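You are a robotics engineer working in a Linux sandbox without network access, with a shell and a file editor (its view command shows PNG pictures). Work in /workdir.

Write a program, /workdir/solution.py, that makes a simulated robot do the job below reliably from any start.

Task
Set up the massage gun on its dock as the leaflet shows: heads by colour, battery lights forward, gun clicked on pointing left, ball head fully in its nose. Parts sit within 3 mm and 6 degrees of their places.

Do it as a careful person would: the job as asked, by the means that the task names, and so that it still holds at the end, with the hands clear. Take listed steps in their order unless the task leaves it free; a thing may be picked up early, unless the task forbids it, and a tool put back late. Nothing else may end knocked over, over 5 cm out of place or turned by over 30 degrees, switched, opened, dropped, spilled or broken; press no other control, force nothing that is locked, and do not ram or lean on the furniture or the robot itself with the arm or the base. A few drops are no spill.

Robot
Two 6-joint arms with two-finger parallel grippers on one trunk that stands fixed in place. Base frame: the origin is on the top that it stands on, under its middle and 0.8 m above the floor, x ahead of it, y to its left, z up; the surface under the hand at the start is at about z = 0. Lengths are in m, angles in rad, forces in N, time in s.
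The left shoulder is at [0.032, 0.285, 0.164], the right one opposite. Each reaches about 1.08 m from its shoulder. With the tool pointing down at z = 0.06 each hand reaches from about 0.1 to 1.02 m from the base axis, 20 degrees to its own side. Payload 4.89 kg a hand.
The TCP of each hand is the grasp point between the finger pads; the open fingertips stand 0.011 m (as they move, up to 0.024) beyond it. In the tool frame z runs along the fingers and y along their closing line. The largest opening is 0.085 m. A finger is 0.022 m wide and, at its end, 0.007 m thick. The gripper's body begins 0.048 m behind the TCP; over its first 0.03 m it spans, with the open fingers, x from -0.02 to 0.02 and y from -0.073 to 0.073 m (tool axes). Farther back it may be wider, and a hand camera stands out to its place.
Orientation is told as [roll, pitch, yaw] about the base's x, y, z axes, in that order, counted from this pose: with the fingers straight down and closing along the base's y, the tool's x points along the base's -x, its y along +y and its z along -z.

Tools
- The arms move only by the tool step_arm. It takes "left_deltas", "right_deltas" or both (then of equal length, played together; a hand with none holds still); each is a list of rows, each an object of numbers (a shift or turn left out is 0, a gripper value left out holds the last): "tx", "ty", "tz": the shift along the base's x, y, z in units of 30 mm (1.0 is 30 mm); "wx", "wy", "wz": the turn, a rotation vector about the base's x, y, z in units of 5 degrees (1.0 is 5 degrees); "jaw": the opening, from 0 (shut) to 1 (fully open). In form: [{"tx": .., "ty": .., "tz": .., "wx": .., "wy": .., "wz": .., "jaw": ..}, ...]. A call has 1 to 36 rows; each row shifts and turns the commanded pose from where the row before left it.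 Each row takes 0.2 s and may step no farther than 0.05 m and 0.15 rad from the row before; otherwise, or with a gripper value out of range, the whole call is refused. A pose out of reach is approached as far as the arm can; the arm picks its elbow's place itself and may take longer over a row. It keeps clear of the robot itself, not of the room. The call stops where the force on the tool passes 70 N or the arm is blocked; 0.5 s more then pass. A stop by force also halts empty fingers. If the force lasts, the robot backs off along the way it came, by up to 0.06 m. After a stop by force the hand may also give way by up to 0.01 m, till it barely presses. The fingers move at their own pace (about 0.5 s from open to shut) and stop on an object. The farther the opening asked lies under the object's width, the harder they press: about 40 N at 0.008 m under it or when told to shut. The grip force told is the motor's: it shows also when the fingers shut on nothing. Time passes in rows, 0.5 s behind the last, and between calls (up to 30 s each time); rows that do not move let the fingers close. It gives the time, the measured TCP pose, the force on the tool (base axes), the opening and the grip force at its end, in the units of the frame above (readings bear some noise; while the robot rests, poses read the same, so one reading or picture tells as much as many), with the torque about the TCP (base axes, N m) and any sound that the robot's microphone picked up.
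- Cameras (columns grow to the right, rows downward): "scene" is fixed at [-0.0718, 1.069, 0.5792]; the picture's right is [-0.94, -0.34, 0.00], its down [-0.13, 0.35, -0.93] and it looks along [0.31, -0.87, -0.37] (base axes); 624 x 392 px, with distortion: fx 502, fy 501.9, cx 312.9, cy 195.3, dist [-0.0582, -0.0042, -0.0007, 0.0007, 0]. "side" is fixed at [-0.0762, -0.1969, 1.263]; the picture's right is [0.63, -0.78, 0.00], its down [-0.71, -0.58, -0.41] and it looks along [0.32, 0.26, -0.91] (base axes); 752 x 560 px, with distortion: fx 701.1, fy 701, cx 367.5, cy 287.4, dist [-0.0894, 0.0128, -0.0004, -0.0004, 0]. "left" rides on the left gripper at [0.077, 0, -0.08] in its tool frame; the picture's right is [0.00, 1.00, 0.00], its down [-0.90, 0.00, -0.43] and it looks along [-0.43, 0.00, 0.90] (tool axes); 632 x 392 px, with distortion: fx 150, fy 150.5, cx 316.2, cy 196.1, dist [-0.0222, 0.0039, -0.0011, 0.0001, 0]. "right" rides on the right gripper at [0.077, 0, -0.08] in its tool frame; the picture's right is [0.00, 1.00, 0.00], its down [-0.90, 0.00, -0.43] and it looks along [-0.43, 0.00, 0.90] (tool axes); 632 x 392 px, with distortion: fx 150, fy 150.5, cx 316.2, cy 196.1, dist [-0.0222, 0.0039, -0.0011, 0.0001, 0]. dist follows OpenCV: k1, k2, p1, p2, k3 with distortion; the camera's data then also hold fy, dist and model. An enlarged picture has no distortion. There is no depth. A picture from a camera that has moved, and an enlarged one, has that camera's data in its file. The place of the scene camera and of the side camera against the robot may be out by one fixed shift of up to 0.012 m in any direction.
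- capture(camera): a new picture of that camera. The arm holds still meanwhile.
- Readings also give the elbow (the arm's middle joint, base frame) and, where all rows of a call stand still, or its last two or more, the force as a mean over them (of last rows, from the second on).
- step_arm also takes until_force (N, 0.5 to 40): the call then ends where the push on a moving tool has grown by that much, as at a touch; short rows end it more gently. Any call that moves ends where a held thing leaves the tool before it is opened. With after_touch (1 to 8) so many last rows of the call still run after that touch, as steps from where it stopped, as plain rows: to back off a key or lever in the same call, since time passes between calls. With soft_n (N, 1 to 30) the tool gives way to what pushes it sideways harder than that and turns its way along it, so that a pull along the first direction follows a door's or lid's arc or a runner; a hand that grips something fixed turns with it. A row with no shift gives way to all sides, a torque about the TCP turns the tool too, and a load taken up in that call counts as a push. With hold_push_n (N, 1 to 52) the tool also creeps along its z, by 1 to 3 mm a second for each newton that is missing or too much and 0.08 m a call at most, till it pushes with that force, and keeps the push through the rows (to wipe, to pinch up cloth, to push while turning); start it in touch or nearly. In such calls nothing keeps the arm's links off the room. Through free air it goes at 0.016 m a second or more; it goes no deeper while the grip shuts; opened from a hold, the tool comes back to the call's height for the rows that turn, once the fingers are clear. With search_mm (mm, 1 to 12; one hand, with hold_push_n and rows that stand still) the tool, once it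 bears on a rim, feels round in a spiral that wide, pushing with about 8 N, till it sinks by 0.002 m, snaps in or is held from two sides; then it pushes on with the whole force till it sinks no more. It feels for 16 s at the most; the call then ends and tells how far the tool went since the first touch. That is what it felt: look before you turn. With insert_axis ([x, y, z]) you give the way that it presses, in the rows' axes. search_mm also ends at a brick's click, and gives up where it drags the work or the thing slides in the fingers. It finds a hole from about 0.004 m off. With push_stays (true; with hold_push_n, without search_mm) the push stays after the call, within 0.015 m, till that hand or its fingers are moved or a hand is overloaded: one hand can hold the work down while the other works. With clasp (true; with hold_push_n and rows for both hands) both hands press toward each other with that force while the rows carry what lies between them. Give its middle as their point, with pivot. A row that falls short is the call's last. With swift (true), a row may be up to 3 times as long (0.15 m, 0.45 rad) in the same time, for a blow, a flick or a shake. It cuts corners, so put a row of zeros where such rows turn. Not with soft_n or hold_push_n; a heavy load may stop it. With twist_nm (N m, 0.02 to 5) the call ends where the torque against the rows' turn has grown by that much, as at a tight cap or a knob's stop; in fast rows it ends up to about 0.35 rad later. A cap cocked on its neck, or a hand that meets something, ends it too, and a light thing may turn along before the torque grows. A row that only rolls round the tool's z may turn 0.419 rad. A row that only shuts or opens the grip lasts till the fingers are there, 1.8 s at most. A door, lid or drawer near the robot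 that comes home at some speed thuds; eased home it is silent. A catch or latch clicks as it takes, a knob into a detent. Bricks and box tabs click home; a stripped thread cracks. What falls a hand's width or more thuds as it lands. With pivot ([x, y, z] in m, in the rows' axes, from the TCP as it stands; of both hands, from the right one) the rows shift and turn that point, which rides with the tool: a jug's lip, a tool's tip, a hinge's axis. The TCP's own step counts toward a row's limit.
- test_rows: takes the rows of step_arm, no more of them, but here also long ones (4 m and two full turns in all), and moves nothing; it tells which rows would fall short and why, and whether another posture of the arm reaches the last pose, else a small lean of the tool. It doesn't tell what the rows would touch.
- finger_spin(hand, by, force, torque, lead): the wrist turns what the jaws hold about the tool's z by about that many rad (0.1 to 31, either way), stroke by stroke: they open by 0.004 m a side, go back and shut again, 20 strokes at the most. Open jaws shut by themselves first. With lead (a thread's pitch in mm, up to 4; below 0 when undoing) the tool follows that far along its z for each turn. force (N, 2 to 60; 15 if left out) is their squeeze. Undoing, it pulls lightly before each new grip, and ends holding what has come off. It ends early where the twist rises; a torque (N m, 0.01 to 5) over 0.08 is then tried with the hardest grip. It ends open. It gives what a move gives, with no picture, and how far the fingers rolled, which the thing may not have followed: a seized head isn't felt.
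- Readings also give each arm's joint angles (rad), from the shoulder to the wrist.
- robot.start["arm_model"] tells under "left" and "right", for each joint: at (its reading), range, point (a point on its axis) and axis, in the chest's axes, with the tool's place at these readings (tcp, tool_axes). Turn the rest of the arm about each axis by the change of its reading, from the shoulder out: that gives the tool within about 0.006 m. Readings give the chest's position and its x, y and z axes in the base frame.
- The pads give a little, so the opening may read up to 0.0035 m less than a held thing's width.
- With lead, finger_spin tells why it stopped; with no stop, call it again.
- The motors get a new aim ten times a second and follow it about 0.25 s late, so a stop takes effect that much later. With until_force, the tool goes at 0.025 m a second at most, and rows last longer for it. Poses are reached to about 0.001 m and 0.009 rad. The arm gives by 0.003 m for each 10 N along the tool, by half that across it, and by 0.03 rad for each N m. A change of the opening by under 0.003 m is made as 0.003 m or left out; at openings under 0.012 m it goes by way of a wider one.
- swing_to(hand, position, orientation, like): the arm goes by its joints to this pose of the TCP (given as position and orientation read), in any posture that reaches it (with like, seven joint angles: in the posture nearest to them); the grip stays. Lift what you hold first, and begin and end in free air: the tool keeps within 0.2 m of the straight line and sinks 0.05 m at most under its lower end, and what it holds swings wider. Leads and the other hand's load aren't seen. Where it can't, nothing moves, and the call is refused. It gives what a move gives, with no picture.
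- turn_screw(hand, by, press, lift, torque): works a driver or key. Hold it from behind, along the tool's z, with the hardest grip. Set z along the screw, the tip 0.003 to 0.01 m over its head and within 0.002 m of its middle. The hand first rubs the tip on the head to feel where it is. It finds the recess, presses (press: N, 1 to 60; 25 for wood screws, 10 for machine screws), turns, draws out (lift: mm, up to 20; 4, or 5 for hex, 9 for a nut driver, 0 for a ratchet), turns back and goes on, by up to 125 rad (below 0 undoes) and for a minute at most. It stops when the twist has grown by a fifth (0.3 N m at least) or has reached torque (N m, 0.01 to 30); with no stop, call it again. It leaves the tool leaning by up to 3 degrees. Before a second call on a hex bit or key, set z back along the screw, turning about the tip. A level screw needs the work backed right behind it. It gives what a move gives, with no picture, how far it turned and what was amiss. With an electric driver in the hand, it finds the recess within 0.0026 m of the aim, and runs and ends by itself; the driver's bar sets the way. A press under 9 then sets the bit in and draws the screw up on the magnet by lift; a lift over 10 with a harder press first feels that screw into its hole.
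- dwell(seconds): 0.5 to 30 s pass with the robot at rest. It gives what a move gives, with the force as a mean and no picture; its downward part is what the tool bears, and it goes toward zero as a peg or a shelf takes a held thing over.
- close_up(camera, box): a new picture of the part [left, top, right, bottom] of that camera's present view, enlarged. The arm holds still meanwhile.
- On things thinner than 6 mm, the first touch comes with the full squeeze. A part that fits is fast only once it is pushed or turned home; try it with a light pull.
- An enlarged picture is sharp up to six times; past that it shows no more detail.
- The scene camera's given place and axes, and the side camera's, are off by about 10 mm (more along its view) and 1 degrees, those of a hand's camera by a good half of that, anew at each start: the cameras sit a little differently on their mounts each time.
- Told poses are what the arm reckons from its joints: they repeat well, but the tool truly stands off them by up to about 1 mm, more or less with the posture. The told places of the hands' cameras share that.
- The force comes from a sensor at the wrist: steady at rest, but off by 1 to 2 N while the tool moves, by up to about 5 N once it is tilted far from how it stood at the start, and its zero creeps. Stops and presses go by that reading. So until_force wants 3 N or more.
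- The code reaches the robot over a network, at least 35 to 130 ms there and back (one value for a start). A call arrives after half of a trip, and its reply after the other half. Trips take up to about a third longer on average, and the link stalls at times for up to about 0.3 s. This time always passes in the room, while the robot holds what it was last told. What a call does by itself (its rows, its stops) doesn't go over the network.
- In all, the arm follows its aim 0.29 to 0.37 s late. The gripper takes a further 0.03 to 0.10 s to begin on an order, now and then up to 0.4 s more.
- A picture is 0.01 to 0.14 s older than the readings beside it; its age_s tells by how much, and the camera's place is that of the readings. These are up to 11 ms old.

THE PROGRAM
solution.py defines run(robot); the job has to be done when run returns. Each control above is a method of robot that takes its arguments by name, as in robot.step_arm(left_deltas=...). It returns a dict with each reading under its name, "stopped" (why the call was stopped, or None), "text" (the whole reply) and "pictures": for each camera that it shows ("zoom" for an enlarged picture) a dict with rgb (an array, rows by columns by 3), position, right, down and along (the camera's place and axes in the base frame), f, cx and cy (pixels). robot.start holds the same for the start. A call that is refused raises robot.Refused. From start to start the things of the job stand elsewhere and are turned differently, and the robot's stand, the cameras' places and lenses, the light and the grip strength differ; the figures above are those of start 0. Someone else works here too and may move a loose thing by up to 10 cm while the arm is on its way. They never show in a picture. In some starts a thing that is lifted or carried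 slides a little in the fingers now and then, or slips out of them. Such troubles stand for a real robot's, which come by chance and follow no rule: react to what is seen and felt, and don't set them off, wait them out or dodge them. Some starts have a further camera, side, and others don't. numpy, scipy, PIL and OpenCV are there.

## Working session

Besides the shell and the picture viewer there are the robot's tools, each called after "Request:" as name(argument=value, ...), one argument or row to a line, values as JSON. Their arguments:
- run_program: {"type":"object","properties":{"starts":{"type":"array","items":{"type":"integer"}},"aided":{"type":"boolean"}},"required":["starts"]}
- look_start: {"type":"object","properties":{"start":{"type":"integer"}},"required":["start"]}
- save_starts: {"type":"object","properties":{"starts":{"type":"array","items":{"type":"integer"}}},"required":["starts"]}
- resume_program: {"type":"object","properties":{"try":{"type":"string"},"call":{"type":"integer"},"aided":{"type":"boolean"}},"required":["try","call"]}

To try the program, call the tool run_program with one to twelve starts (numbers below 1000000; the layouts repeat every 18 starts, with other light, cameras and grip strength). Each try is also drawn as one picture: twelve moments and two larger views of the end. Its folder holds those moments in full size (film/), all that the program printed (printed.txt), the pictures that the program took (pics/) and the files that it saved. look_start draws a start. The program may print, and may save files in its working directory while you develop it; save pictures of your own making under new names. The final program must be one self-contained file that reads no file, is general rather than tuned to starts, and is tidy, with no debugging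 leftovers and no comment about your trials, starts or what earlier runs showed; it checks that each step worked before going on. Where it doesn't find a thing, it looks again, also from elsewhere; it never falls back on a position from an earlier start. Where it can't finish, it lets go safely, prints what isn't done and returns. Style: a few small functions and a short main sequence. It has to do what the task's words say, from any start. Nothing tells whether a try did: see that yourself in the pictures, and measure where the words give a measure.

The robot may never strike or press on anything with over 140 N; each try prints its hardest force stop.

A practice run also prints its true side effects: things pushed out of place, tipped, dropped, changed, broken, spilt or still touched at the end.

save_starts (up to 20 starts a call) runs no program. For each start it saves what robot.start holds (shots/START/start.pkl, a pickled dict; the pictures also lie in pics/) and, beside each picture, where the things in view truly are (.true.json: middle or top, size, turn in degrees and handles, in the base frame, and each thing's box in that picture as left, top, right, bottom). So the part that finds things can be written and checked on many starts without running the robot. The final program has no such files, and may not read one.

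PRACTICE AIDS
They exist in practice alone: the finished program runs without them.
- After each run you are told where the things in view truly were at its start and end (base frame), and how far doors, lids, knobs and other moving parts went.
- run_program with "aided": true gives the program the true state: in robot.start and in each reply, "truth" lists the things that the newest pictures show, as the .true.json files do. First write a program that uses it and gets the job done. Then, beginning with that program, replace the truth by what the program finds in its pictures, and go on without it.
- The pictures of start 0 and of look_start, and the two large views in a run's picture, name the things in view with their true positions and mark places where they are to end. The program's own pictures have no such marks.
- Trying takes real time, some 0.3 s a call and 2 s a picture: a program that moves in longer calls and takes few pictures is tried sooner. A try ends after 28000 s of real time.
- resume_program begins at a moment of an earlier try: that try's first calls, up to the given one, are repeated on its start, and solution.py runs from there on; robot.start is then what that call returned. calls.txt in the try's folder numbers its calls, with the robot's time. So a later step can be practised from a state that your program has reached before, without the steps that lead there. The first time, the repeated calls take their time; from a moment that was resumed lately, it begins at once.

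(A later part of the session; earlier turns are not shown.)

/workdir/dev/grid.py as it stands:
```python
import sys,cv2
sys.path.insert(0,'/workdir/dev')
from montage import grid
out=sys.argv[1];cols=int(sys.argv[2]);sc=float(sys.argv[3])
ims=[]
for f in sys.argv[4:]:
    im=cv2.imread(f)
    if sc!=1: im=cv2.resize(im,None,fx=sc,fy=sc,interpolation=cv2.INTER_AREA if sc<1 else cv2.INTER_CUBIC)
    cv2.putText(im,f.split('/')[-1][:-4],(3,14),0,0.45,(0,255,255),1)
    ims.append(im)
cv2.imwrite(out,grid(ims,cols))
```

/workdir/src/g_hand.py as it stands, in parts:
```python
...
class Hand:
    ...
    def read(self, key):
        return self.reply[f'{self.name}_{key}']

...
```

Request:
run_program(
  starts=[442,443,445,446,448,449,453,455,456,459,462,465],
)

```text
start 442: the program ran to its end; ended at 622 s after 282 calls; force stops 0; side effects: none; picture: runs/030_start442/film.png
truly, at the start (base frame, m): flat massage head middle [0.395, 0.022, 0.037], turned -90.0 degrees; bullet massage head middle [0.433, 0.213, 0.043], turned 136.0 degrees; fork massage head middle [0.395, -0.088, 0.047], turned -90.0 degrees; wedge massage head middle [0.395, 0.132, 0.046], turned -90.0 degrees; cushion massage head middle [0.395, -0.033, 0.041], turned -90.0 degrees; spiked massage head middle [0.395, 0.077, 0.041], turned -90.0 degrees; battery pack middle [0.315, 0.243, 0.059], turned -32.0 degrees; ball massage head middle [0.25, 0.281, 0.029], turned -90.0 degrees; massage gun middle [0.278, -0.182, 0.053], turned 0.0 degrees; foam roller middle [0.58, -0.36, 0.165], turned 0.0 degrees; mat spray trigger middle [0.41, -0.319, 0.18], turned to -0.0 degrees (shut 0.0, open 20.0); yoga block middle [0.572, 0.488, 0.038], turned 84.0 degrees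; mat spray middle [0.44, -0.315, 0.112], turned 8.0 degrees; massage gun leaflet middle [0.568, 0.05, 0.133], turned -90.0 degrees; yoga block middle [0.315, 0.485, 0.038], turned -9.0 degrees; massage ball middle [0.532, -0.508, 0.038], turned 0.0 degrees
truly, at the end (base frame, m): flat massage head middle [0.294, 0.061, 0.049], turned -94.0 degrees; bullet massage head middle [0.294, 0.005, 0.059], turned 173.0 degrees; fork massage head middle [0.294, -0.052, 0.059], turned -90.0 degrees; wedge massage head middle [0.237, 0.062, 0.058], turned -90.0 degrees; cushion massage head middle [0.236, 0.005, 0.053], turned -83.0 degrees; spiked massage head middle [0.236, -0.052, 0.053], turned -89.0 degrees; battery pack middle [0.265, 0.138, 0.065], turned -90.0 degrees; ball massage head middle [0.265, 0.229, 0.159], turned 162.0 degrees; massage gun middle [0.265, 0.15, 0.141], turned -90.0 degrees; foam roller middle [0.58, -0.36, 0.165], turned 0.0 degrees; massage ball middle [0.532, -0.572, 0.038], turned 0.0 degrees; mat spray trigger middle [0.41, -0.319, 0.18], turned to -0.0 degrees (shut 0.0, open 20.0); massage ball middle [0.532, -0.508, 0.038], turned 0.0 degrees; massage ball middle [0.587, -0.54, 0.038], turned 0.0 degrees; ball bowl middle [0.55, -0.54, 0.028], turned 0.0 degrees; yoga block middle [0.572, 0.488, 0.038], turned 84.0 degrees
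truly, parts that move: mat spray trigger turns from 0 (shut) to 20 (open) degrees: -0 at the start, -0 to -0 on the way, -0 at the end; add key slides from 0 (shut) to 2 (open) mm: -0 at the start, -0 to -0 on the way, -0 at the end; start key slides from 0 (shut) to 2 (open) mm: -0 at the start, -0 to -0 on the way, -0 at the end; clear key slides from 0 (shut) to 2 (open) mm: -0 at the start, -0 to -0 on the way, -0 at the end
The massage gun is set up.

start 443: the simulator could not run this start; take another

start 445: the program ran to its end; ended at 580 s after 258 calls; force stops 0; side effects: none; picture: runs/030_start445/film.png
truly, at the start (base frame, m): flat massage head middle [0.395, -0.028, 0.037], turned -90.0 degrees; bullet massage head middle [0.439, 0.139, 0.043], turned 105.0 degrees; fork massage head middle [0.395, -0.138, 0.047], turned -90.0 degrees; wedge massage head middle [0.395, 0.082, 0.046], turned -90.0 degrees; cushion massage head middle [0.395, -0.083, 0.041], turned -90.0 degrees; spiked massage head middle [0.427, 0.029, 0.037], turned 107.0 degrees; battery pack middle [0.314, 0.179, 0.059], turned -125.0 degrees; ball massage head middle [0.25, 0.231, 0.029], turned -90.0 degrees; massage gun middle [0.349, -0.238, 0.032], turned -121.0 degrees; mat spray trigger middle [0.41, -0.369, 0.18], turned to -0.0 degrees (shut 0.0, open 20.0); foam roller middle [0.58, -0.41, 0.165], turned 0.0 degrees; mat spray middle [0.44, -0.365, 0.112], turned 8.0 degrees; sponge middle [0.325, -0.375, 0.016]; massage gun leaflet middle [0.568, 0.0, 0.133], turned -90.0 degrees; add key middle [0.231, -0.355, 0.059], slid to -0.0 (shut 0.0, open 0.002); start key middle [0.231, -0.395, 0.059], slid to -0.0 (shut 0.0,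 open 0.002)
truly, at the end (base frame, m): flat massage head middle [0.294, 0.012, 0.049], turned -90.0 degrees; bullet massage head middle [0.294, -0.045, 0.059], turned 148.0 degrees; fork massage head middle [0.294, -0.102, 0.059], turned -90.0 degrees; wedge massage head middle [0.236, 0.012, 0.058], turned -90.0 degrees; cushion massage head middle [0.236, -0.045, 0.053], turned -77.0 degrees; spiked massage head middle [0.237, -0.102, 0.053], turned 126.0 degrees; battery pack middle [0.266, 0.088, 0.065], turned -90.0 degrees; ball massage head middle [0.265, 0.179, 0.159], turned 114.0 degrees; massage gun middle [0.266, 0.1, 0.141], turned -89.0 degrees; foam roller middle [0.58, -0.41, 0.165], turned 0.0 degrees; mat spray trigger middle [0.41, -0.369, 0.18], turned to -0.0 degrees (shut 0.0, open 20.0); massage ball middle [0.532, -0.622, 0.038], turned 0.0 degrees; massage ball middle [0.532, -0.558, 0.038], turned 0.0 degrees; massage ball middle [0.587, -0.59, 0.038], turned 0.0 degrees; ball bowl middle [0.55, -0.59, 0.028], turned 0.0 degrees; stretch strap middle [0.381, -0.549, 0.019], its own corners [[0.218, -0.515, 0.002], [0.411, -0.57, 0.001], [0.411, -0.57, 0.041], [0.218, -0.475, 0.002]], 21% lying open
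truly, parts that move: mat spray trigger turns from 0 (shut) to 20 (open) degrees: -0 at the start, -0 to -0 on the way, -0 at the end; add key slides from 0 (shut) to 2 (open) mm: -0 at the start, -0 to -0 on the way, -0 at the end; start key slides from 0 (shut) to 2 (open) mm: -0 at the start, -0 to -0 on the way, -0 at the end; clear key slides from 0 (shut) to 2 (open) mm: -0 at the start, -0 to -0 on the way, -0 at the end
The massage gun is set up.

start 446: the program ran to its end; ended at 593 s after 260 calls; force stops 0; side effects: none; picture: runs/030_start446/film.png
truly, at the start (base frame, m): flat massage head middle [0.395, 0.022, 0.037], turned -90.0 degrees; bullet massage head middle [0.433, 0.172, 0.043], turned 172.0 degrees; fork massage head middle [0.395, -0.088, 0.047], turned -90.0 degrees; wedge massage head middle [0.395, 0.132, 0.046], turned -90.0 degrees; cushion massage head middle [0.395, -0.033, 0.041], turned -90.0 degrees; spiked massage head middle [0.395, 0.077, 0.041], turned -90.0 degrees; battery pack middle [0.316, 0.257, 0.059], turned 121.0 degrees; ball massage head middle [0.25, 0.281, 0.029], turned -90.0 degrees; massage gun middle [0.278, -0.182, 0.053], turned 0.0 degrees; mat spray trigger middle [0.41, -0.319, 0.18], turned to -0.0 degrees (shut 0.0, open 20.0); foam roller middle [0.58, -0.36, 0.165], turned 0.0 degrees; mat spray middle [0.44, -0.315, 0.112], turned 8.0 degrees; massage gun leaflet middle [0.568, 0.05, 0.133], turned -90.0 degrees; sponge middle [0.325, -0.325, 0.016]; yoga block middle [0.572, 0.488, 0.038], turned 84.0 degrees; add key middle [0.231, -0.305, 0.059], slid to -0.0 (shut 0.0, open 0.002)
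truly, at the end (base frame, m): flat massage head middle [0.294, 0.062, 0.049], turned -92.0 degrees; bullet massage head middle [0.294, 0.005, 0.059], turned -144.0 degrees; fork massage head middle [0.294, -0.052, 0.059], turned -90.0 degrees; wedge massage head middle [0.236, 0.062, 0.058], turned -90.0 degrees; cushion massage head middle [0.236, 0.005, 0.053], turned -73.0 degrees; spiked massage head middle [0.236, -0.052, 0.053], turned -89.0 degrees; battery pack middle [0.265, 0.138, 0.065], turned -90.0 degrees; ball massage head middle [0.265, 0.229, 0.159], turned 157.0 degrees; massage gun middle [0.265, 0.15, 0.141], turned -90.0 degrees; massage ball middle [0.532, -0.572, 0.038], turned 0.0 degrees; foam roller middle [0.58, -0.36, 0.165], turned 0.0 degrees; mat spray trigger middle [0.41, -0.319, 0.18], turned to -0.0 degrees (shut 0.0, open 20.0); massage ball middle [0.532, -0.508, 0.038], turned 0.0 degrees; massage ball middle [0.587, -0.54, 0.038], turned 0.0 degrees; ball bowl middle [0.55, -0.54, 0.028], turned 0.0 degrees; yoga block middle [0.572, 0.488, 0.038], turned 84.0 degrees
truly, parts that move: mat spray trigger turns from 0 (shut) to 20 (open) degrees: -0 at the start, -0 to -0 on the way, -0 at the end; add key slides from 0 (shut) to 2 (open) mm: -0 at the start, -0 to -0 on the way, -0 at the end; start key slides from 0 (shut) to 2 (open) mm: -0 at the start, -0 to -0 on the way, -0 at the end; clear key slides from 0 (shut) to 2 (open) mm: -0 at the start, -0 to -0 on the way, -0 at the end
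The massage gun is set up.

start 448: the program ran to its end; ended at 717 s after 325 calls; force stops 0; side effects: none; picture: runs/030_start448/film.png
truly, at the start (base frame, m): flat massage head middle [0.395, -0.028, 0.037], turned -90.0 degrees; bullet massage head middle [0.395, 0.138, 0.047], turned -90.0 degrees; fork massage head middle [0.395, -0.138, 0.047], turned -90.0 degrees; wedge massage head middle [0.439, 0.054, 0.042], turned -73.0 degrees; cushion massage head middle [0.395, -0.083, 0.041], turned -90.0 degrees; spiked massage head middle [0.395, 0.027, 0.041], turned -90.0 degrees; battery pack middle [0.38, 0.269, 0.059], turned 24.0 degrees; ball massage head middle [0.25, 0.231, 0.029], turned -90.0 degrees; massage gun middle [0.355, -0.246, 0.032], turned 11.0 degrees; mat spray trigger middle [0.41, -0.369, 0.18], turned to -0.0 degrees (shut 0.0, open 20.0); foam roller middle [0.58, -0.41, 0.165], turned 0.0 degrees; mat spray middle [0.44, -0.365, 0.112], turned 8.0 degrees; massage gun leaflet middle [0.568, 0.013, 0.133], turned -90.0 degrees; sponge middle [0.325, -0.375, 0.016]; yoga block middle [0.572, 0.438, 0.038], turned 84.0 degrees; add key middle [0.231, -0.355, 0.059], slid to -0.0 (shut 0.0, open 0.002)
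truly, at the end (base frame, m): flat massage head middle [0.294, 0.012, 0.049], turned -91.0 degrees; bullet massage head middle [0.294, -0.045, 0.059], turned -93.0 degrees; fork massage head middle [0.294, -0.102, 0.059], turned -90.0 degrees; wedge massage head middle [0.236, 0.012, 0.058], turned -89.0 degrees; cushion massage head middle [0.236, -0.045, 0.053], turned -74.0 degrees; spiked massage head middle [0.236, -0.102, 0.053], turned -89.0 degrees; battery pack middle [0.265, 0.088, 0.065], turned -90.0 degrees; ball massage head middle [0.265, 0.179, 0.159], turned 131.0 degrees; massage gun middle [0.265, 0.1, 0.141], turned -90.0 degrees; foam roller middle [0.58, -0.41, 0.165], turned 0.0 degrees; mat spray trigger middle [0.41, -0.369, 0.18], turned to -0.0 degrees (shut 0.0, open 20.0); massage ball middle [0.532, -0.622, 0.038], turned 0.0 degrees; massage ball middle [0.532, -0.558, 0.038], turned 0.0 degrees; massage ball middle [0.587, -0.59, 0.038], turned 0.0 degrees; ball bowl middle [0.55, -0.59, 0.028], turned 0.0 degrees; stretch strap middle [0.381, -0.549, 0.019], its own corners [[0.218, -0.515, 0.002], [0.411, -0.57, 0.001], [0.411, -0.57, 0.041], [0.218, -0.475, 0.002]], 21% lying open
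truly, parts that move: mat spray trigger turns from 0 (shut) to 20 (open) degrees: -0 at the start, -0 to -0 on the way, -0 at the end; add key slides from 0 (shut) to 2 (open) mm: -0 at the start, -0 to -0 on the way, -0 at the end; start key slides from 0 (shut) to 2 (open) mm: -0 at the start, -0 to -0 on the way, -0 at the end; clear key slides from 0 (shut) to 2 (open) mm: -0 at the start, -0 to -0 on the way, -0 at the end
spiked head: the spiked head has slipped
gun: the right hand was stopped: stopped in row 4 (right hand): the held thing left the tool; the commanded pose is now the measured one
The massage gun is set up.

start 449: the program ran to its end; ended at 945 s after 342 calls; force stops 0; side effects: none; picture: runs/030_start449/film.png
truly, at the start (base frame, m): flat massage head middle [0.395, -0.078, 0.037], turned -90.0 degrees; bullet massage head middle [0.356, 0.116, 0.043], turned -104.0 degrees; fork massage head middle [0.395, -0.188, 0.047], turned -90.0 degrees; wedge massage head middle [0.359, 0.028, 0.042], turned 67.0 degrees; cushion massage head middle [0.395, -0.133, 0.041], turned -90.0 degrees; spiked massage head middle [0.395, -0.023, 0.041], turned -90.0 degrees; battery pack middle [0.4, 0.209, 0.059], turned -179.0 degrees; ball massage head middle [0.25, 0.181, 0.029], turned -90.0 degrees; massage gun middle [0.249, -0.319, 0.032], turned 118.0 degrees; mat spray trigger middle [0.41, -0.419, 0.18], turned to -0.0 degrees (shut 0.0, open 20.0); foam roller middle [0.58, -0.46, 0.165], turned 0.0 degrees; mat spray middle [0.44, -0.415, 0.112], turned 8.0 degrees; massage gun leaflet middle [0.568, -0.05, 0.133], turned -90.0 degrees; sponge middle [0.325, -0.425, 0.016]; add key middle [0.231, -0.405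, 0.059], slid to -0.0 (shut 0.0, open 0.002); start key middle [0.231, -0.445, 0.059], slid to -0.0 (shut 0.0, open 0.002)
truly, at the end (base frame, m): flat massage head middle [0.294, -0.038, 0.049], turned -94.0 degrees; bullet massage head middle [0.294, -0.095, 0.059], turned -54.0 degrees; fork massage head middle [0.294, -0.152, 0.059], turned -90.0 degrees; wedge massage head middle [0.236, -0.038, 0.058], turned 90.0 degrees; cushion massage head middle [0.236, -0.094, 0.053], turned -71.0 degrees; spiked massage head middle [0.236, -0.152, 0.053], turned -90.0 degrees; battery pack middle [0.265, 0.038, 0.065], turned -90.0 degrees; ball massage head middle [0.25, 0.181, 0.029], turned -91.0 degrees; massage gun middle [0.009, -0.145, 0.023], turned 16.0 degrees; mat spray trigger middle [0.41, -0.419, 0.18], turned to -0.0 degrees (shut 0.0, open 20.0); foam roller middle [0.58, -0.46, 0.165], turned 0.0 degrees; massage ball middle [0.532, -0.608, 0.038], turned 0.0 degrees; massage ball middle [0.532, -0.672, 0.038], turned 0.0 degrees; mat spray middle [0.44, -0.415, 0.112], turned 8.0 degrees; massage ball middle [0.587, -0.64, 0.038], turned 0.0 degrees; ball bowl middle [0.55, -0.64, 0.028], turned 0.0 degrees
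truly, parts that move: mat spray trigger turns from 0 (shut) to 20 (open) degrees: -0 at the start, -0 to -0 on the way, -0 at the end; add key slides from 0 (shut) to 2 (open) mm: -0 at the start, -0 to -0 on the way, -0 at the end; start key slides from 0 (shut) to 2 (open) mm: -0 at the start, -0 to -0 on the way, -0 at the end; middle bench drawer slides from 0 (shut) to 360 (open) mm: 0 at the start, 0 to 0 on the way, 0 at the end; clear key slides from 0 (shut) to 2 (open) mm: -0 at the start, -0 to -0 on the way, -0 at the end
gun: the right hand was stopped: stopped in row 20 (right hand): the held thing left the tool; the commanded pose is now the measured one
gun: the gun is nowhere to be seen
Not done: gun, ball head

start 453: the program ran to its end; ended at 541 s after 254 calls; force stops 0; side effects: none; picture: runs/030_start453/film.png
truly, at the start (base frame, m): flat massage head middle [0.395, -0.128, 0.037], turned -90.0 degrees; bullet massage head middle [0.323, 0.067, 0.043], turned 108.0 degrees; fork massage head middle [0.395, -0.238, 0.047], turned -90.0 degrees; wedge massage head middle [0.437, 0.011, 0.042], turned 87.0 degrees; cushion massage head middle [0.395, -0.183, 0.041], turned -90.0 degrees; spiked massage head middle [0.44, -0.078, 0.037], turned -96.0 degrees; battery pack middle [0.395, 0.149, 0.059], turned -166.0 degrees; ball massage head middle [0.25, 0.131, 0.029], turned -90.0 degrees; massage gun middle [0.278, -0.332, 0.053], turned 0.0 degrees; mat spray trigger middle [0.41, -0.469, 0.18], turned to -0.0 degrees (shut 0.0, open 20.0); mat spray middle [0.44, -0.465, 0.112], turned 8.0 degrees; foam roller middle [0.58, -0.51, 0.165], turned 0.0 degrees; massage gun leaflet middle [0.568, -0.1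, 0.133], turned -90.0 degrees; sponge middle [0.325, -0.475, 0.016]; add key middle [0.231, -0.455, 0.059], slid to -0.0 (shut 0.0, open 0.002); start key middle [0.231, -0.495, 0.059], slid to -0.0 (shut 0.0, open 0.002)
truly, at the end (base frame, m): flat massage head middle [0.294, -0.088, 0.049], turned -107.0 degrees; bullet massage head middle [0.294, -0.145, 0.059], turned 99.0 degrees; fork massage head middle [0.294, -0.202, 0.059], turned -90.0 degrees; wedge massage head middle [0.237, -0.088, 0.058], turned 90.0 degrees; cushion massage head middle [0.236, -0.145, 0.053], turned -60.0 degrees; spiked massage head middle [0.237, -0.202, 0.053], turned -90.0 degrees; battery pack middle [0.265, -0.012, 0.065], turned -89.0 degrees; ball massage head middle [0.265, 0.079, 0.16], turned 104.0 degrees; massage gun middle [0.265, 0.0, 0.141], turned -89.0 degrees; mat spray trigger middle [0.41, -0.469, 0.18], turned to -0.0 degrees (shut 0.0, open 20.0); foam roller middle [0.58, -0.51, 0.165], turned 0.0 degrees; mat spray middle [0.44, -0.465, 0.112], turned 8.0 degrees; massage ball middle [0.532, -0.658, 0.038], turned 0.0 degrees; massage ball middle [0.532, -0.722, 0.038], turned 0.0 degrees; massage ball middle [0.587, -0.69, 0.038], turned 0.0 degrees; stretch strap middle [0.381, -0.649, 0.019], its own corners [[0.218, -0.615, 0.002], [0.411, -0.67, 0.001], [0.411, -0.67, 0.041], [0.218, -0.575, 0.002]], 21% lying open
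truly, parts that move: mat spray trigger turns from 0 (shut) to 20 (open) degrees: -0 at the start, -0 to -0 on the way, -0 at the end; add key slides from 0 (shut) to 2 (open) mm: -0 at the start, -0 to -0 on the way, -0 at the end; start key slides from 0 (shut) to 2 (open) mm: -0 at the start, -0 to -0 on the way, -0 at the end; middle bench drawer slides from 0 (shut) to 360 (open) mm: 0 at the start, 0 to 0 on the way, 0 at the end; clear key slides from 0 (shut) to 2 (open) mm: -0 at the start, -0 to -0 on the way, -0 at the end
The massage gun is set up.

start 455: the program ran to its end; ended at 706 s after 288 calls; force stops 0; side effects: none; picture: runs/030_start455/film.png
truly, at the start (base frame, m): flat massage head middle [0.395, -0.128, 0.037], turned -90.0 degrees; bullet massage head middle [0.334, 0.089, 0.021], turned -117.0 degrees; fork massage head middle [0.395, -0.238, 0.047], turned -90.0 degrees; wedge massage head middle [0.431, 0.025, 0.042], turned -103.0 degrees; cushion massage head middle [0.395, -0.183, 0.041], turned -90.0 degrees; spiked massage head middle [0.395, -0.073, 0.041], turned -90.0 degrees; battery pack middle [0.331, 0.128, 0.059], turned 151.0 degrees; ball massage head middle [0.25, 0.131, 0.029], turned -90.0 degrees; massage gun middle [0.328, -0.36, 0.032], turned 13.0 degrees; mat spray trigger middle [0.41, -0.469, 0.18], turned to -0.0 degrees (shut 0.0, open 20.0); foam roller middle [0.58, -0.51, 0.165], turned 0.0 degrees; massage gun leaflet middle [0.567, -0.104, 0.133], turned -90.0 degrees; mat spray middle [0.44, -0.465, 0.112], turned 8.0 degrees; massage gun work board middle [0.32, -0.1, 0.016], turned -90.0 degrees; add key middle [0.231, -0.455, 0.059], slid to -0.0 (shut 0.0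, open 0.002); sponge middle [0.325, -0.475, 0.016]
truly, at the end (base frame, m): flat massage head middle [0.294, -0.088, 0.049], turned -86.0 degrees; bullet massage head middle [0.294, -0.145, 0.059], turned 149.0 degrees; fork massage head middle [0.294, -0.202, 0.059], turned -90.0 degrees; wedge massage head middle [0.236, -0.088, 0.058], turned -90.0 degrees; cushion massage head middle [0.236, -0.145, 0.053], turned -54.0 degrees; spiked massage head middle [0.236, -0.202, 0.053], turned -91.0 degrees; battery pack middle [0.398, 0.101, 0.027], turned -165.0 degrees; ball massage head middle [0.25, 0.131, 0.029], turned -89.0 degrees; massage gun middle [0.328, -0.36, 0.032], turned 13.0 degrees; mat spray trigger middle [0.41, -0.469, 0.18], turned to -0.0 degrees (shut 0.0, open 20.0); foam roller middle [0.58, -0.51, 0.165], turned 0.0 degrees; mat spray middle [0.44, -0.465, 0.112], turned 8.0 degrees; massage ball middle [0.532, -0.658, 0.038], turned 0.0 degrees; massage ball middle [0.532, -0.722, 0.038], turned 0.0 degrees; massage ball middle [0.587, -0.69, 0.038], turned 0.0 degrees; stretch strap middle [0.381, -0.649, 0.019], its own corners [[0.218, -0.615, 0.002], [0.411, -0.67, 0.001], [0.411, -0.67, 0.041], [0.218, -0.575, 0.002]], 21% lying open
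truly, parts that move: mat spray trigger turns from 0 (shut) to 20 (open) degrees: -0 at the start, -0 to -0 on the way, -0 at the end; add key slides from 0 (shut) to 2 (open) mm: -0 at the start, -0 to -0 on the way, -0 at the end; start key slides from 0 (shut) to 2 (open) mm: -0 at the start, -0 to -0 on the way, -0 at the end; clear key slides from 0 (shut) to 2 (open) mm: -0 at the start, -0 to -0 on the way, -0 at the end
bullet head: the fingers met something on their way to the bullet head
battery: the right hand was stopped: stopped in row 8 (right hand): the held thing left the tool; the commanded pose is now the measured one
battery: the fingers cannot get at the battery
battery: the fingers cannot get at the battery
battery: the fingers cannot get at the battery
battery: the fingers cannot get at the battery
battery: the fingers cannot get at the battery
battery: the fingers cannot get at the battery
battery: the fingers cannot get at the battery
battery: the fingers cannot get at the battery
battery: the fingers cannot get at the battery
battery: the fingers cannot get at the battery
battery: the fingers cannot get at the battery
battery: the fingers cannot get at the battery
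battery: the fingers cannot get at the battery
battery: the fingers cannot get at the battery
battery: the fingers cannot get at the battery
battery: the fingers cannot get at the battery
battery: the fingers cannot get at the battery
battery: the fingers cannot get at the battery
battery: the fingers cannot get at the battery
battery: the fingers cannot get at the battery
battery: the fingers cannot get at the battery
battery: the fingers cannot get at the battery
battery: the fingers cannot get at the battery
battery: the fingers cannot get at the battery
battery: the fingers cannot get at the battery
battery: the fingers cannot get at the battery
battery: the fingers cannot get at the battery
battery: the fingers cannot get at the battery
battery: the fingers cannot get at the battery
battery: the fingers cannot get at the battery
battery: the fingers cannot get at the battery
battery: the fingers cannot get at the battery
battery: the fingers cannot get at the battery
battery: the fingers cannot get at the battery
battery: the fingers cannot get at the battery
battery: the fingers cannot get at the battery
battery: the fingers cannot get at the battery
battery: the fingers cannot get at the battery
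battery: the fingers cannot get at the battery
battery: the fingers cannot get at the battery
battery: the fingers cannot get at the battery
battery: the fingers cannot get at the battery
battery: the fingers cannot get at the battery
battery: the fingers cannot get at the battery
battery: the fingers cannot get at the battery
battery: the fingers cannot get at the battery
Not done: battery, gun, ball head

start 456: the program ran to its end; ended at 537 s after 251 calls; force stops 0; side effects: none; picture: runs/030_start456/film.png
truly, at the start (base frame, m): flat massage head middle [0.395, -0.178, 0.037], turned -90.0 degrees; bullet massage head middle [0.35, 0.056, 0.021], turned 45.0 degrees; fork massage head middle [0.328, -0.317, 0.043], turned 154.0 degrees; wedge massage head middle [0.442, -0.019, 0.042], turned 6.0 degrees; cushion massage head middle [0.361, -0.253, 0.037], turned -160.0 degrees; spiked massage head middle [0.395, -0.123, 0.041], turned -90.0 degrees; battery pack middle [0.452, 0.116, 0.059], turned -33.0 degrees; ball massage head middle [0.25, 0.081, 0.029], turned -90.0 degrees; massage gun middle [0.278, -0.382, 0.053], turned 0.0 degrees; mat spray trigger middle [0.41, -0.519, 0.18], turned to -0.0 degrees (shut 0.0, open 20.0); massage gun leaflet middle [0.568, -0.15, 0.133], turned -90.0 degrees; foam roller middle [0.58, -0.56, 0.165], turned 0.0 degrees; mat spray middle [0.44, -0.515, 0.112], turned 8.0 degrees; massage gun work board middle [0.32, -0.15, 0.016], turned -90.0 degrees; charging dock middle [0.265, -0.15, 0.026], turned -90.0 degrees; sponge middle [0.325, -0.525, 0.016]
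truly, at the end (base frame, m): flat massage head middle [0.294, -0.138, 0.049], turned -99.0 degrees; bullet massage head middle [0.294, -0.195, 0.059], turned 67.0 degrees; fork massage head middle [0.294, -0.252, 0.059], turned 90.0 degrees; wedge massage head middle [0.236, -0.138, 0.058], turned -90.0 degrees; cushion massage head middle [0.236, -0.195, 0.053], turned -123.0 degrees; spiked massage head middle [0.236, -0.252, 0.053], turned -90.0 degrees; battery pack middle [0.265, -0.062, 0.065], turned -90.0 degrees; ball massage head middle [0.265, 0.028, 0.16], turned 77.0 degrees; massage gun middle [0.265, -0.05, 0.141], turned -90.0 degrees; mat spray trigger middle [0.41, -0.519, 0.18], turned to -0.0 degrees (shut 0.0, open 20.0); foam roller middle [0.58, -0.56, 0.165], turned 0.0 degrees; mat spray middle [0.44, -0.515, 0.112], turned 8.0 degrees; massage ball middle [0.532, -0.708, 0.038], turned 0.0 degrees; stretch strap middle [0.381, -0.699, 0.019], its own corners [[0.218, -0.665, 0.002], [0.411, -0.72, 0.001], [0.411, -0.72, 0.041], [0.218, -0.625, 0.002]], 21% lying open; massage ball middle [0.532, -0.772, 0.038], turned 0.0 degrees; massage ball middle [0.587, -0.74, 0.038], turned 0.0 degrees
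truly, parts that move: mat spray trigger turns from 0 (shut) to 20 (open) degrees: -0 at the start, -0 to -0 on the way, -0 at the end; add key slides from 0 (shut) to 2 (open) mm: -0 at the start, -0 to -0 on the way, -0 at the end; start key slides from 0 (shut) to 2 (open) mm: -0 at the start, -0 to -0 on the way, -0 at the end; clear key slides from 0 (shut) to 2 (open) mm: -0 at the start, -0 to -0 on the way, -0 at the end
The massage gun is set up.

start 459: the program ran to its end; ended at 726 s after 321 calls; force stops 0; side effects: none; picture: runs/030_start459/film.png
truly, at the start (base frame, m): flat massage head middle [0.395, -0.078, 0.037], turned -90.0 degrees; bullet massage head middle [0.352, 0.121, 0.043], turned -159.0 degrees; fork massage head middle [0.366, -0.19, 0.046], turned -90.0 degrees; wedge massage head middle [0.362, 0.065, 0.042], turned -5.0 degrees; cushion massage head middle [0.424, -0.145, 0.041], turned 8.0 degrees; spiked massage head middle [0.395, -0.023, 0.041], turned -90.0 degrees; battery pack middle [0.343, 0.275, 0.053], turned -100.0 degrees; ball massage head middle [0.25, 0.181, 0.029], turned -90.0 degrees; massage gun middle [0.352, -0.307, 0.032], turned -128.0 degrees; mat spray trigger middle [0.41, -0.419, 0.18], turned to -0.0 degrees (shut 0.0, open 20.0); massage gun leaflet middle [0.568, -0.05, 0.133], turned -90.0 degrees; foam roller middle [0.58, -0.46, 0.165], turned 0.0 degrees; mat spray middle [0.44, -0.415, 0.112], turned 8.0 degrees; yoga block middle [0.572, 0.388, 0.038], turned 84.0 degrees; sponge middle [0.325, -0.425, 0.016]; add key middle [0.231, -0.405, 0.059], slid to -0.0 (shut 0.0, open 0.002)
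truly, at the end (base frame, m): flat massage head middle [0.294, -0.039, 0.049], turned -100.0 degrees; bullet massage head middle [0.294, -0.095, 0.059], turned -91.0 degrees; fork massage head middle [0.294, -0.152, 0.059], turned -90.0 degrees; wedge massage head middle [0.236, -0.039, 0.058], turned 90.0 degrees; cushion massage head middle [0.236, -0.095, 0.053], turned -51.0 degrees; spiked massage head middle [0.236, -0.152, 0.053], turned -89.0 degrees; battery pack middle [0.266, 0.037, 0.065], turned -90.0 degrees; ball massage head middle [0.266, 0.128, 0.16], turned 74.0 degrees; massage gun middle [0.266, 0.049, 0.141], turned -90.0 degrees; mat spray trigger middle [0.41, -0.419, 0.18], turned to -0.0 degrees (shut 0.0, open 20.0); foam roller middle [0.58, -0.46, 0.165], turned 0.0 degrees; massage ball middle [0.532, -0.608, 0.038], turned 0.0 degrees; massage ball middle [0.532, -0.672, 0.038], turned 0.0 degrees; mat spray middle [0.44, -0.415, 0.112], turned 8.0 degrees; massage ball middle [0.587, -0.64, 0.038], turned 0.0 degrees; ball bowl middle [0.55, -0.64, 0.028], turned 0.0 degrees
truly, parts that move: mat spray trigger turns from 0 (shut) to 20 (open) degrees: -0 at the start, -0 to -0 on the way, -0 at the end; add key slides from 0 (shut) to 2 (open) mm: -0 at the start, -0 to -0 on the way, -0 at the end; start key slides from 0 (shut) to 2 (open) mm: -0 at the start, -0 to -0 on the way, -0 at the end; clear key slides from 0 (shut) to 2 (open) mm: -0 at the start, -0 to -0 on the way, -0 at the end
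spiked head: something near the spiked head has moved
The massage gun is set up.

start 462: the program ran to its end; ended at 756 s after 372 calls; force stops 0; side effects: none; picture: runs/030_start462/film.png
truly, at the start (base frame, m): flat massage head middle [0.395, -0.178, 0.037], turned -90.0 degrees; bullet massage head middle [0.395, -0.012, 0.047], turned -90.0 degrees; fork massage head middle [0.361, -0.296, 0.043], turned -109.0 degrees; wedge massage head middle [0.395, -0.068, 0.046], turned -90.0 degrees; cushion massage head middle [0.395, -0.233, 0.041], turned -90.0 degrees; spiked massage head middle [0.395, -0.123, 0.041], turned -90.0 degrees; battery pack middle [0.452, 0.105, 0.059], turned 99.0 degrees; ball massage head middle [0.25, 0.081, 0.029], turned -90.0 degrees; massage gun middle [0.257, -0.369, 0.032], turned -177.0 degrees; mat spray trigger middle [0.41, -0.519, 0.18], turned to -0.0 degrees (shut 0.0, open 20.0); foam roller middle [0.58, -0.56, 0.165], turned 0.0 degrees; mat spray middle [0.44, -0.515, 0.112], turned 8.0 degrees; massage gun leaflet middle [0.568, -0.15, 0.133], turned -90.0 degrees; massage ball middle [0.532, -0.708, 0.038], turned 0.0 degrees; stretch strap middle [0.381, -0.699, 0.019], its own corners [[0.218, -0.665, 0.002], [0.411, -0.72, 0.001], [0.411, -0.72, 0.041], [0.218, -0.625, 0.002]], 21% lying open; sponge middle [0.325, -0.525, 0.016]
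truly, at the end (base frame, m): flat massage head middle [0.294, -0.138, 0.049], turned -105.0 degrees; bullet massage head middle [0.294, -0.195, 0.059], turned -88.0 degrees; fork massage head middle [0.294, -0.252, 0.059], turned -90.0 degrees; wedge massage head middle [0.236, -0.138, 0.058], turned -91.0 degrees; cushion massage head middle [0.236, -0.195, 0.053], turned -57.0 degrees; spiked massage head middle [0.236, -0.252, 0.053], turned -161.0 degrees; battery pack middle [0.265, -0.062, 0.065], turned -90.0 degrees; ball massage head middle [0.265, 0.028, 0.16], turned 106.0 degrees; massage gun middle [0.265, -0.05, 0.141], turned -89.0 degrees; mat spray trigger middle [0.41, -0.519, 0.18], turned to -0.0 degrees (shut 0.0, open 20.0); foam roller middle [0.58, -0.56, 0.165], turned 0.0 degrees; mat spray middle [0.44, -0.515, 0.112], turned 8.0 degrees; massage ball middle [0.532, -0.708, 0.038], turned 0.0 degrees; stretch strap middle [0.381, -0.699, 0.019], its own corners [[0.218, -0.665, 0.002], [0.411, -0.72, 0.001], [0.411, -0.72, 0.041], [0.218, -0.625, 0.002]], 21% lying open; massage ball middle [0.532, -0.772, 0.038], turned 0.0 degrees; massage ball middle [0.587, -0.74, 0.038], turned 0.0 degrees
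truly, parts that move: mat spray trigger turns from 0 (shut) to 20 (open) degrees: -0 at the start, -0 to -0 on the way, -0 at the end; add key slides from 0 (shut) to 2 (open) mm: -0 at the start, -0 to -0 on the way, -0 at the end; middle bench drawer slides from 0 (shut) to 360 (open) mm: 0 at the start, 0 to 0 on the way, 0 at the end; start key slides from 0 (shut) to 2 (open) mm: -0 at the start, -0 to -0 on the way, -0 at the end; clear key slides from 0 (shut) to 2 (open) mm: -0 at the start, -0 to -0 on the way, -0 at the end
gun: the gun has slid too far in the fingers
The massage gun is set up.

start 465: the program ran to its end; ended at 582 s after 263 calls; force stops 0; side effects: none; picture: runs/030_start465/film.png
truly, at the start (base frame, m): flat massage head middle [0.395, -0.078, 0.037], turned -90.0 degrees; bullet massage head middle [0.431, 0.085, 0.043], turned -75.0 degrees; fork massage head middle [0.395, -0.188, 0.047], turned -90.0 degrees; wedge massage head middle [0.453, 0.039, 0.033], turned -12.0 degrees; cushion massage head middle [0.438, -0.132, 0.037], turned -8.0 degrees; spiked massage head middle [0.395, -0.023, 0.041], turned -90.0 degrees; battery pack middle [0.402, 0.211, 0.059], turned -18.0 degrees; ball massage head middle [0.25, 0.181, 0.029], turned -94.0 degrees; massage gun middle [0.278, -0.282, 0.053], turned 0.0 degrees; mat spray trigger middle [0.41, -0.419, 0.18], turned to -0.0 degrees (shut 0.0, open 20.0); foam roller middle [0.58, -0.46, 0.165], turned 0.0 degrees; mat spray middle [0.44, -0.415, 0.112], turned 8.0 degrees; massage gun leaflet middle [0.568, -0.05, 0.133], turned -90.0 degrees; sponge middle [0.325, -0.425, 0.016]; massage ball middle [0.532, -0.608, 0.038], turned 0.0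 degrees; add key middle [0.231, -0.405, 0.059], slid to -0.0 (shut 0.0, open 0.002)
truly, at the end (base frame, m): flat massage head middle [0.294, -0.038, 0.049], turned -99.0 degrees; bullet massage head middle [0.294, -0.095, 0.059], turned -72.0 degrees; fork massage head middle [0.294, -0.152, 0.059], turned -90.0 degrees; wedge massage head middle [0.236, -0.038, 0.058], turned -93.0 degrees; cushion massage head middle [0.236, -0.095, 0.053], turned 11.0 degrees; spiked massage head middle [0.236, -0.152, 0.053], turned -89.0 degrees; battery pack middle [0.265, 0.038, 0.065], turned -90.0 degrees; ball massage head middle [0.265, 0.129, 0.16], turned 73.0 degrees; massage gun middle [0.265, 0.05, 0.141], turned -90.0 degrees; mat spray trigger middle [0.41, -0.419, 0.18], turned to -0.0 degrees (shut 0.0, open 20.0); foam roller middle [0.58, -0.46, 0.165], turned 0.0 degrees; massage ball middle [0.532, -0.608, 0.038], turned 0.0 degrees; massage ball middle [0.532, -0.672, 0.038], turned 0.0 degrees; mat spray middle [0.44, -0.415, 0.112], turned 8.0 degrees; massage ball middle [0.587, -0.64, 0.038], turned 0.0 degrees; ball bowl middle [0.55, -0.64, 0.028], turned 0.0 degrees
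truly, parts that move: mat spray trigger turns from 0 (shut) to 20 (open) degrees: -0 at the start, -0 to -0 on the way, -0 at the end; add key slides from 0 (shut) to 2 (open) mm: -0 at the start, -0 to -0 on the way, -0 at the end; start key slides from 0 (shut) to 2 (open) mm: -0 at the start, -0 to -0 on the way, -0 at the end; clear key slides from 0 (shut) to 2 (open) mm: -0 at the start, -0 to -0 on the way, -0 at the end
The massage gun is set up.
```

```bash
cd /workdir; ls runs/030_start449/film runs/030_start455/film | tr '\n' ' '; python3 - <<'E'
import json,glob,os
for d,a in (('/workdir/runs/030_start449',62),('/workdir/runs/030_start455',72)):
    L=open(d+'/calls.txt').read().split('\n')
    z=[l for l in L if 'close_up' in l]; fs=sorted(glob.glob(d+'/pics/*_zoom.json')); print('\n',len(z))
    for l,f in list(zip(z,fs))[a:a+22]:
        p=json.load(open(f)); print(l.split()[0],os.path.basename(f)[:3],[round(x,2) for x in p['position']],round(p['f']),end=' | ')
E
```

```text
runs/030_start449/film: 00_0s.png 01_30s.png 02_67s.png 03_98s.png 04_160s.png 05_211s.png 06_283s.png 07_360s.png 08_445s.png 09_557s.png 10_764s.png 11_945s.png  runs/030_start455/film: 00_0s.png 01_35s.png 02_55s.png 03_96s.png 04_155s.png 05_206s.png 06_244s.png 07_307s.png 08_383s.png 09_483s.png 10_566s.png 11_706s.png 
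 135
179 211 [0.34, 0.04, 0.21] 320 | 186 219 [0.14, -0.02, 0.31] 422 | 188 222 [0.33, 0.22, 0.28] 428 | 191 225 [0.22, -0.32, 0.21] 377 | 192 226 [0.22, -0.32, 0.21] 225 | 201 236 [0.1, -0.24, 0.32] 355 | 203 238 [0.27, -0.13, 0.32] 355 | 205 240 [0.46, -0.32, 0.32] 353 | 207 242 [0.28, -0.46, 0.35] 355 | 209 245 [0.13, -0.25, 0.32] 357 | 211 247 [0.32, -0.06, 0.32] 353 | 213 249 [0.51, -0.25, 0.32] 355 | 215 251 [0.32, -0.44, 0.32] 354 | 217 253 [0.27, -0.45, 0.37] 357 | 219 255 [0.32, -0.24, 0.32] 353 | 221 258 [0.45, -0.37, 0.35] 355 | 223 260 [0.38, -0.55, 0.35] 353 | 226 264 [-0.04, -0.25, 0.32] 355 | 228 266 [0.15, -0.06, 0.32] 355 | 230 268 [0.34, -0.25, 0.32] 355 | 232 270 [0.23, -0.42, 0.32] 357 | 236 275 [0.15, -0.24, 0.32] 355 | 
 98
214 248 [0.04, -0.2, 0.26] 427 | 216 250 [0.3, -0.38, 0.26] 428 | 219 254 [0.32, -0.19, 0.21] 810 | 220 255 [0.32, -0.19, 0.21] 231 | 226 261 [0.18, -0.2, 0.19] 611 | 227 262 [0.18, -0.2, 0.19] 288 | 233 268 [0.04, -0.14, 0.26] 428 | 235 271 [0.3, -0.32, 0.26] 428 | 238 274 [0.36, 0.04, 0.2] 677 | 239 275 [0.36, 0.04, 0.2] 227 | 247 283 [0.16, -0.09, 0.19] 504 | 248 284 [0.16, -0.09, 0.19] 287 | 254 291 [0.06, -0.17, 0.27] 428 | 256 293 [0.3, 0.09, 0.27] 428 | 259 296 [0.29, 0.06, 0.22] 504 | 260 297 [0.29, 0.06, 0.22] 231 | 269 306 [0.19, 0.13, 0.35] 353 | 271 309 [0.33, 0.27, 0.35] 353 | 273 311 [0.52, 0.13, 0.32] 357 | 275 313 [0.33, -0.06, 0.32] 353 | 277 316 [0.1, -0.08, 0.38] 353 | 279 318 [0.26, -0.3, 0.34] 355 | 
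```

View /workdir/runs/030_start449/film.png

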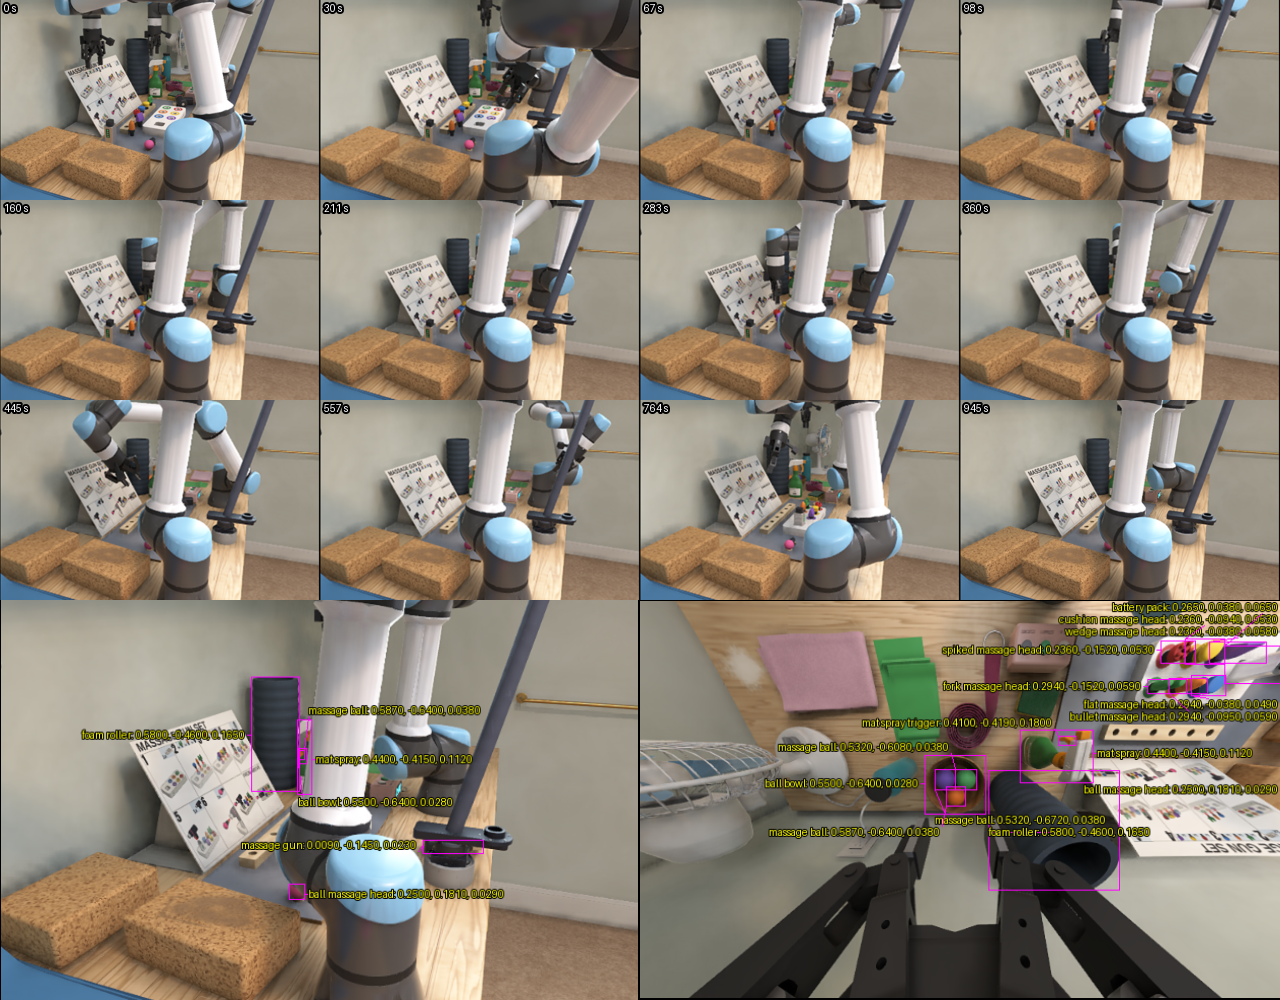

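```bash
cd /workdir; sed -n 191,200p runs/030_start449/calls.txt | tr '\n' ';'; sed -n 259,268p runs/030_start455/calls.txt | tr '\n' ';'; cat dev/mock.py dev/tway.py dev/resume.py; d=runs/030_start455/pics; e=runs/030_start449/pics; python3 dev/grid.py /tmp/g.png 3 0.7 $d/296_zoom.png $d/311_zoom.png $d/313_zoom.png $e/226_zoom.png $e/264_zoom.png $e/268_zoom.png
```

```text
191 452.0 s close_up;192 452.2 s close_up;193 453.5 s step_arm;194 456.5 s step_arm;195 457.9 s step_arm;196 459.2 s step_arm;197 463.9 s step_arm;198 465.3 s step_arm;199 466.7 s step_arm;200 470.8 s step_arm;259 579.0 s close_up;260 579.1 s close_up;261 580.3 s step_arm;262 583.2 s step_arm;263 584.6 s step_arm;264 585.9 s step_arm;265 588.1 s step_arm;266 589.4 s step_arm;267 590.7 s step_arm;268 594.9 s step_arm;class Mock:
    """kinematic stand-in for the robot"""
    class Refused(Exception): pass
    def __init__(s,n):
        import json
        s.start=pickle.load(open(f'/workdir/shots/{n}/start.pkl','rb')); th={}
        for f in glob.glob(f'/workdir/shots/{n}/pics/*.true.json'):
            for t in json.load(open(f))['things']: th[t['name']]=t
        s.start['truth']=list(th.values()); s.r=dict(s.start); s.clock=0
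    def step_arm(s,left_deltas=(),right_deltas=(),**k):
        for h,rows in(('left',left_deltas),('right',right_deltas)):
            T=tool_of(s.r[h+'_position'],s.r[h+'_orientation']); s.r=dict(s.r); assert len(rows)<=36
            for row in rows:
                d=np.array([row.get(k,0) for k in('tx','ty','tz')])*0.03; w=np.radians([row.get(k,0)*5 for k in('wx','wy','wz')])
                assert length(d)<=0.05 and length(w)<=0.15,(d,w)
                T=pose(T[:3,3]+d,Rotation.from_rotvec(w).as_matrix()@T[:3,:3]); s.clock+=0.2
                if 'jaw' in row: s.r[h+'_width']=row['jaw']*0.085
            s.r[h+'_position']=T[:3,3].tolist(); s.r[h+'_orientation']=Rotation.from_matrix((T@DOWN)[:3,:3]).as_euler('xyz').tolist()
        s.clock+=0.5
        return s.r
    def close_up(s,camera,box):
        C=tool_of(s.r[camera+'_position'],s.r[camera+'_orientation'])@LENS; k=632/(box[2]-box[0])
        return dict(truth=[],pictures=dict(zoom=dict(rgb=np.zeros((389,632,3),np.uint8),position=C[:3,3],right=C[:3,0],down=C[:3,1],along=C[:3,2],f=150*k,cx=(316-box[0])*k,cy=(196-box[1])*k)))
# stress test of Hand.way with random feasible moves
exec(open('/workdir/dev/lib.py').read()); exec(open('/workdir/dev/mock.py').read())
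rng=np.random.default_rng(int(sys.argv[1])); N=0; bad=0; T=0; worst=0; stops=[]
def tryway(b,h,A,w,load,B,ob,tag):
    global N,bad,T,worst
    set_tool(h,A,w); h.load=load; t=time.time(); way=h.way(B,ob); dt=time.time()-t; T+=dt; worst=max(worst,dt); N+=1
    if way is None:
        bad+=1; print('  NO WAY',tag,h.name,A[:3,3].round(3),B[:3,3].round(3),'%.1fs'%dt,'|',blame(b,h,A[None],ob),'|',blame(b,h,B[None],ob))
    else:
        stops.append(len(way)); g=leeway(h.side,h.route(way,0.01),h.spheres,ob)
        if g.min()<min(g[0],g[-1],0.005)-0.004: print('  TIGHT',tag,blame(b,h,h.route(way,0.01),ob))
    h.load=np.zeros((0,4))
for f in sorted(glob.glob('/workdir/runs/016*/found.pkl'))[int(sys.argv[1])%2::2]:
    D,V,dock,board=load_survey(f.replace('found','survey')); F=pickle.load(open(f,'rb')); print(f[14:26],flush=True)
    F['ball head']=F['ball head']@spin('z',np.degrees(np.arctan2(F['ball head'][2,1],F['ball head'][2,0]))); b=Bench(Mock(0)); b.places={BOARD:board,DOCK:dock,**{t:F[t.name] for t in PARTS}}
    for th in PARTS:
        G,W,C=grips(th); ob=b.obstacles(th); none=np.zeros((0,4))
        for h in b.hands:
            ends=[b.places[th]@th.alike[rng.integers(len(th.alike))],b.seat(th)@th.alike[rng.integers(len(th.alike))],rests(b,th)[rng.integers(30)]]
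            E=[effort(h,e@G,W,ob) for e in ends]
            for i,j in ((0,1),(2,1),(0,2)):
                ok=np.flatnonzero(np.isfinite(E[i]+E[j]))
                if not len(ok): continue
                k=rng.choice(ok); g,w=G[k],W[k]; old=b.places.pop(th); tag='%s %d%d cost %.0f'%(th.name,i,j,E[i][k]+E[j][k])
                lift=lambda e:shifted(e,way_out(b,th,e)*(th.depth+HOVER))@g
                tryway(b,h,lift(ends[i]),w,placed(inverse(g),bulk(th)),lift(ends[j]),b.obstacles(),tag+' carry')
                b.places[th]=ends[i]; tryway(b,h,parking(h.side),w+2*GAP,none,ends[i]@g@BACK,b.obstacles(),tag+' go')
                b.places[th]=ends[j]; tryway(b,h,ends[j]@g@BACK,w+2*GAP,none,parking(h.side),b.wary(),tag+' park')
                b.places[th]=old
        b.places[th]=b.seat(th)
print(N,'ways',bad,'failed; mean %.2fs worst %.1fs stops %.2f'%(T/N,worst,np.mean(stops)))
# usage: python3 dev/resume.py RUN CALL [extra]  -> builds solution.py that starts from the logged state
import sys,pickle,glob,subprocess,numpy as np
st=pickle.load(open(glob.glob('/workdir/runs/%s*/state_%s.pkl'%(sys.argv[1],sys.argv[2]))[0],'rb'))
def plain(x): return {k:plain(v) for k,v in x.items()} if isinstance(x,dict) else [plain(v) for v in x] if isinstance(x,list) else x.tolist() if isinstance(x,np.ndarray) else x
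open('/tmp/resume_state.py','w').write('\nRESUME=%r\n'%plain(st))
subprocess.run(['/workdir/dev/build.sh','dev/spy.py','/tmp/resume_state.py']+sys.argv[3:])
```

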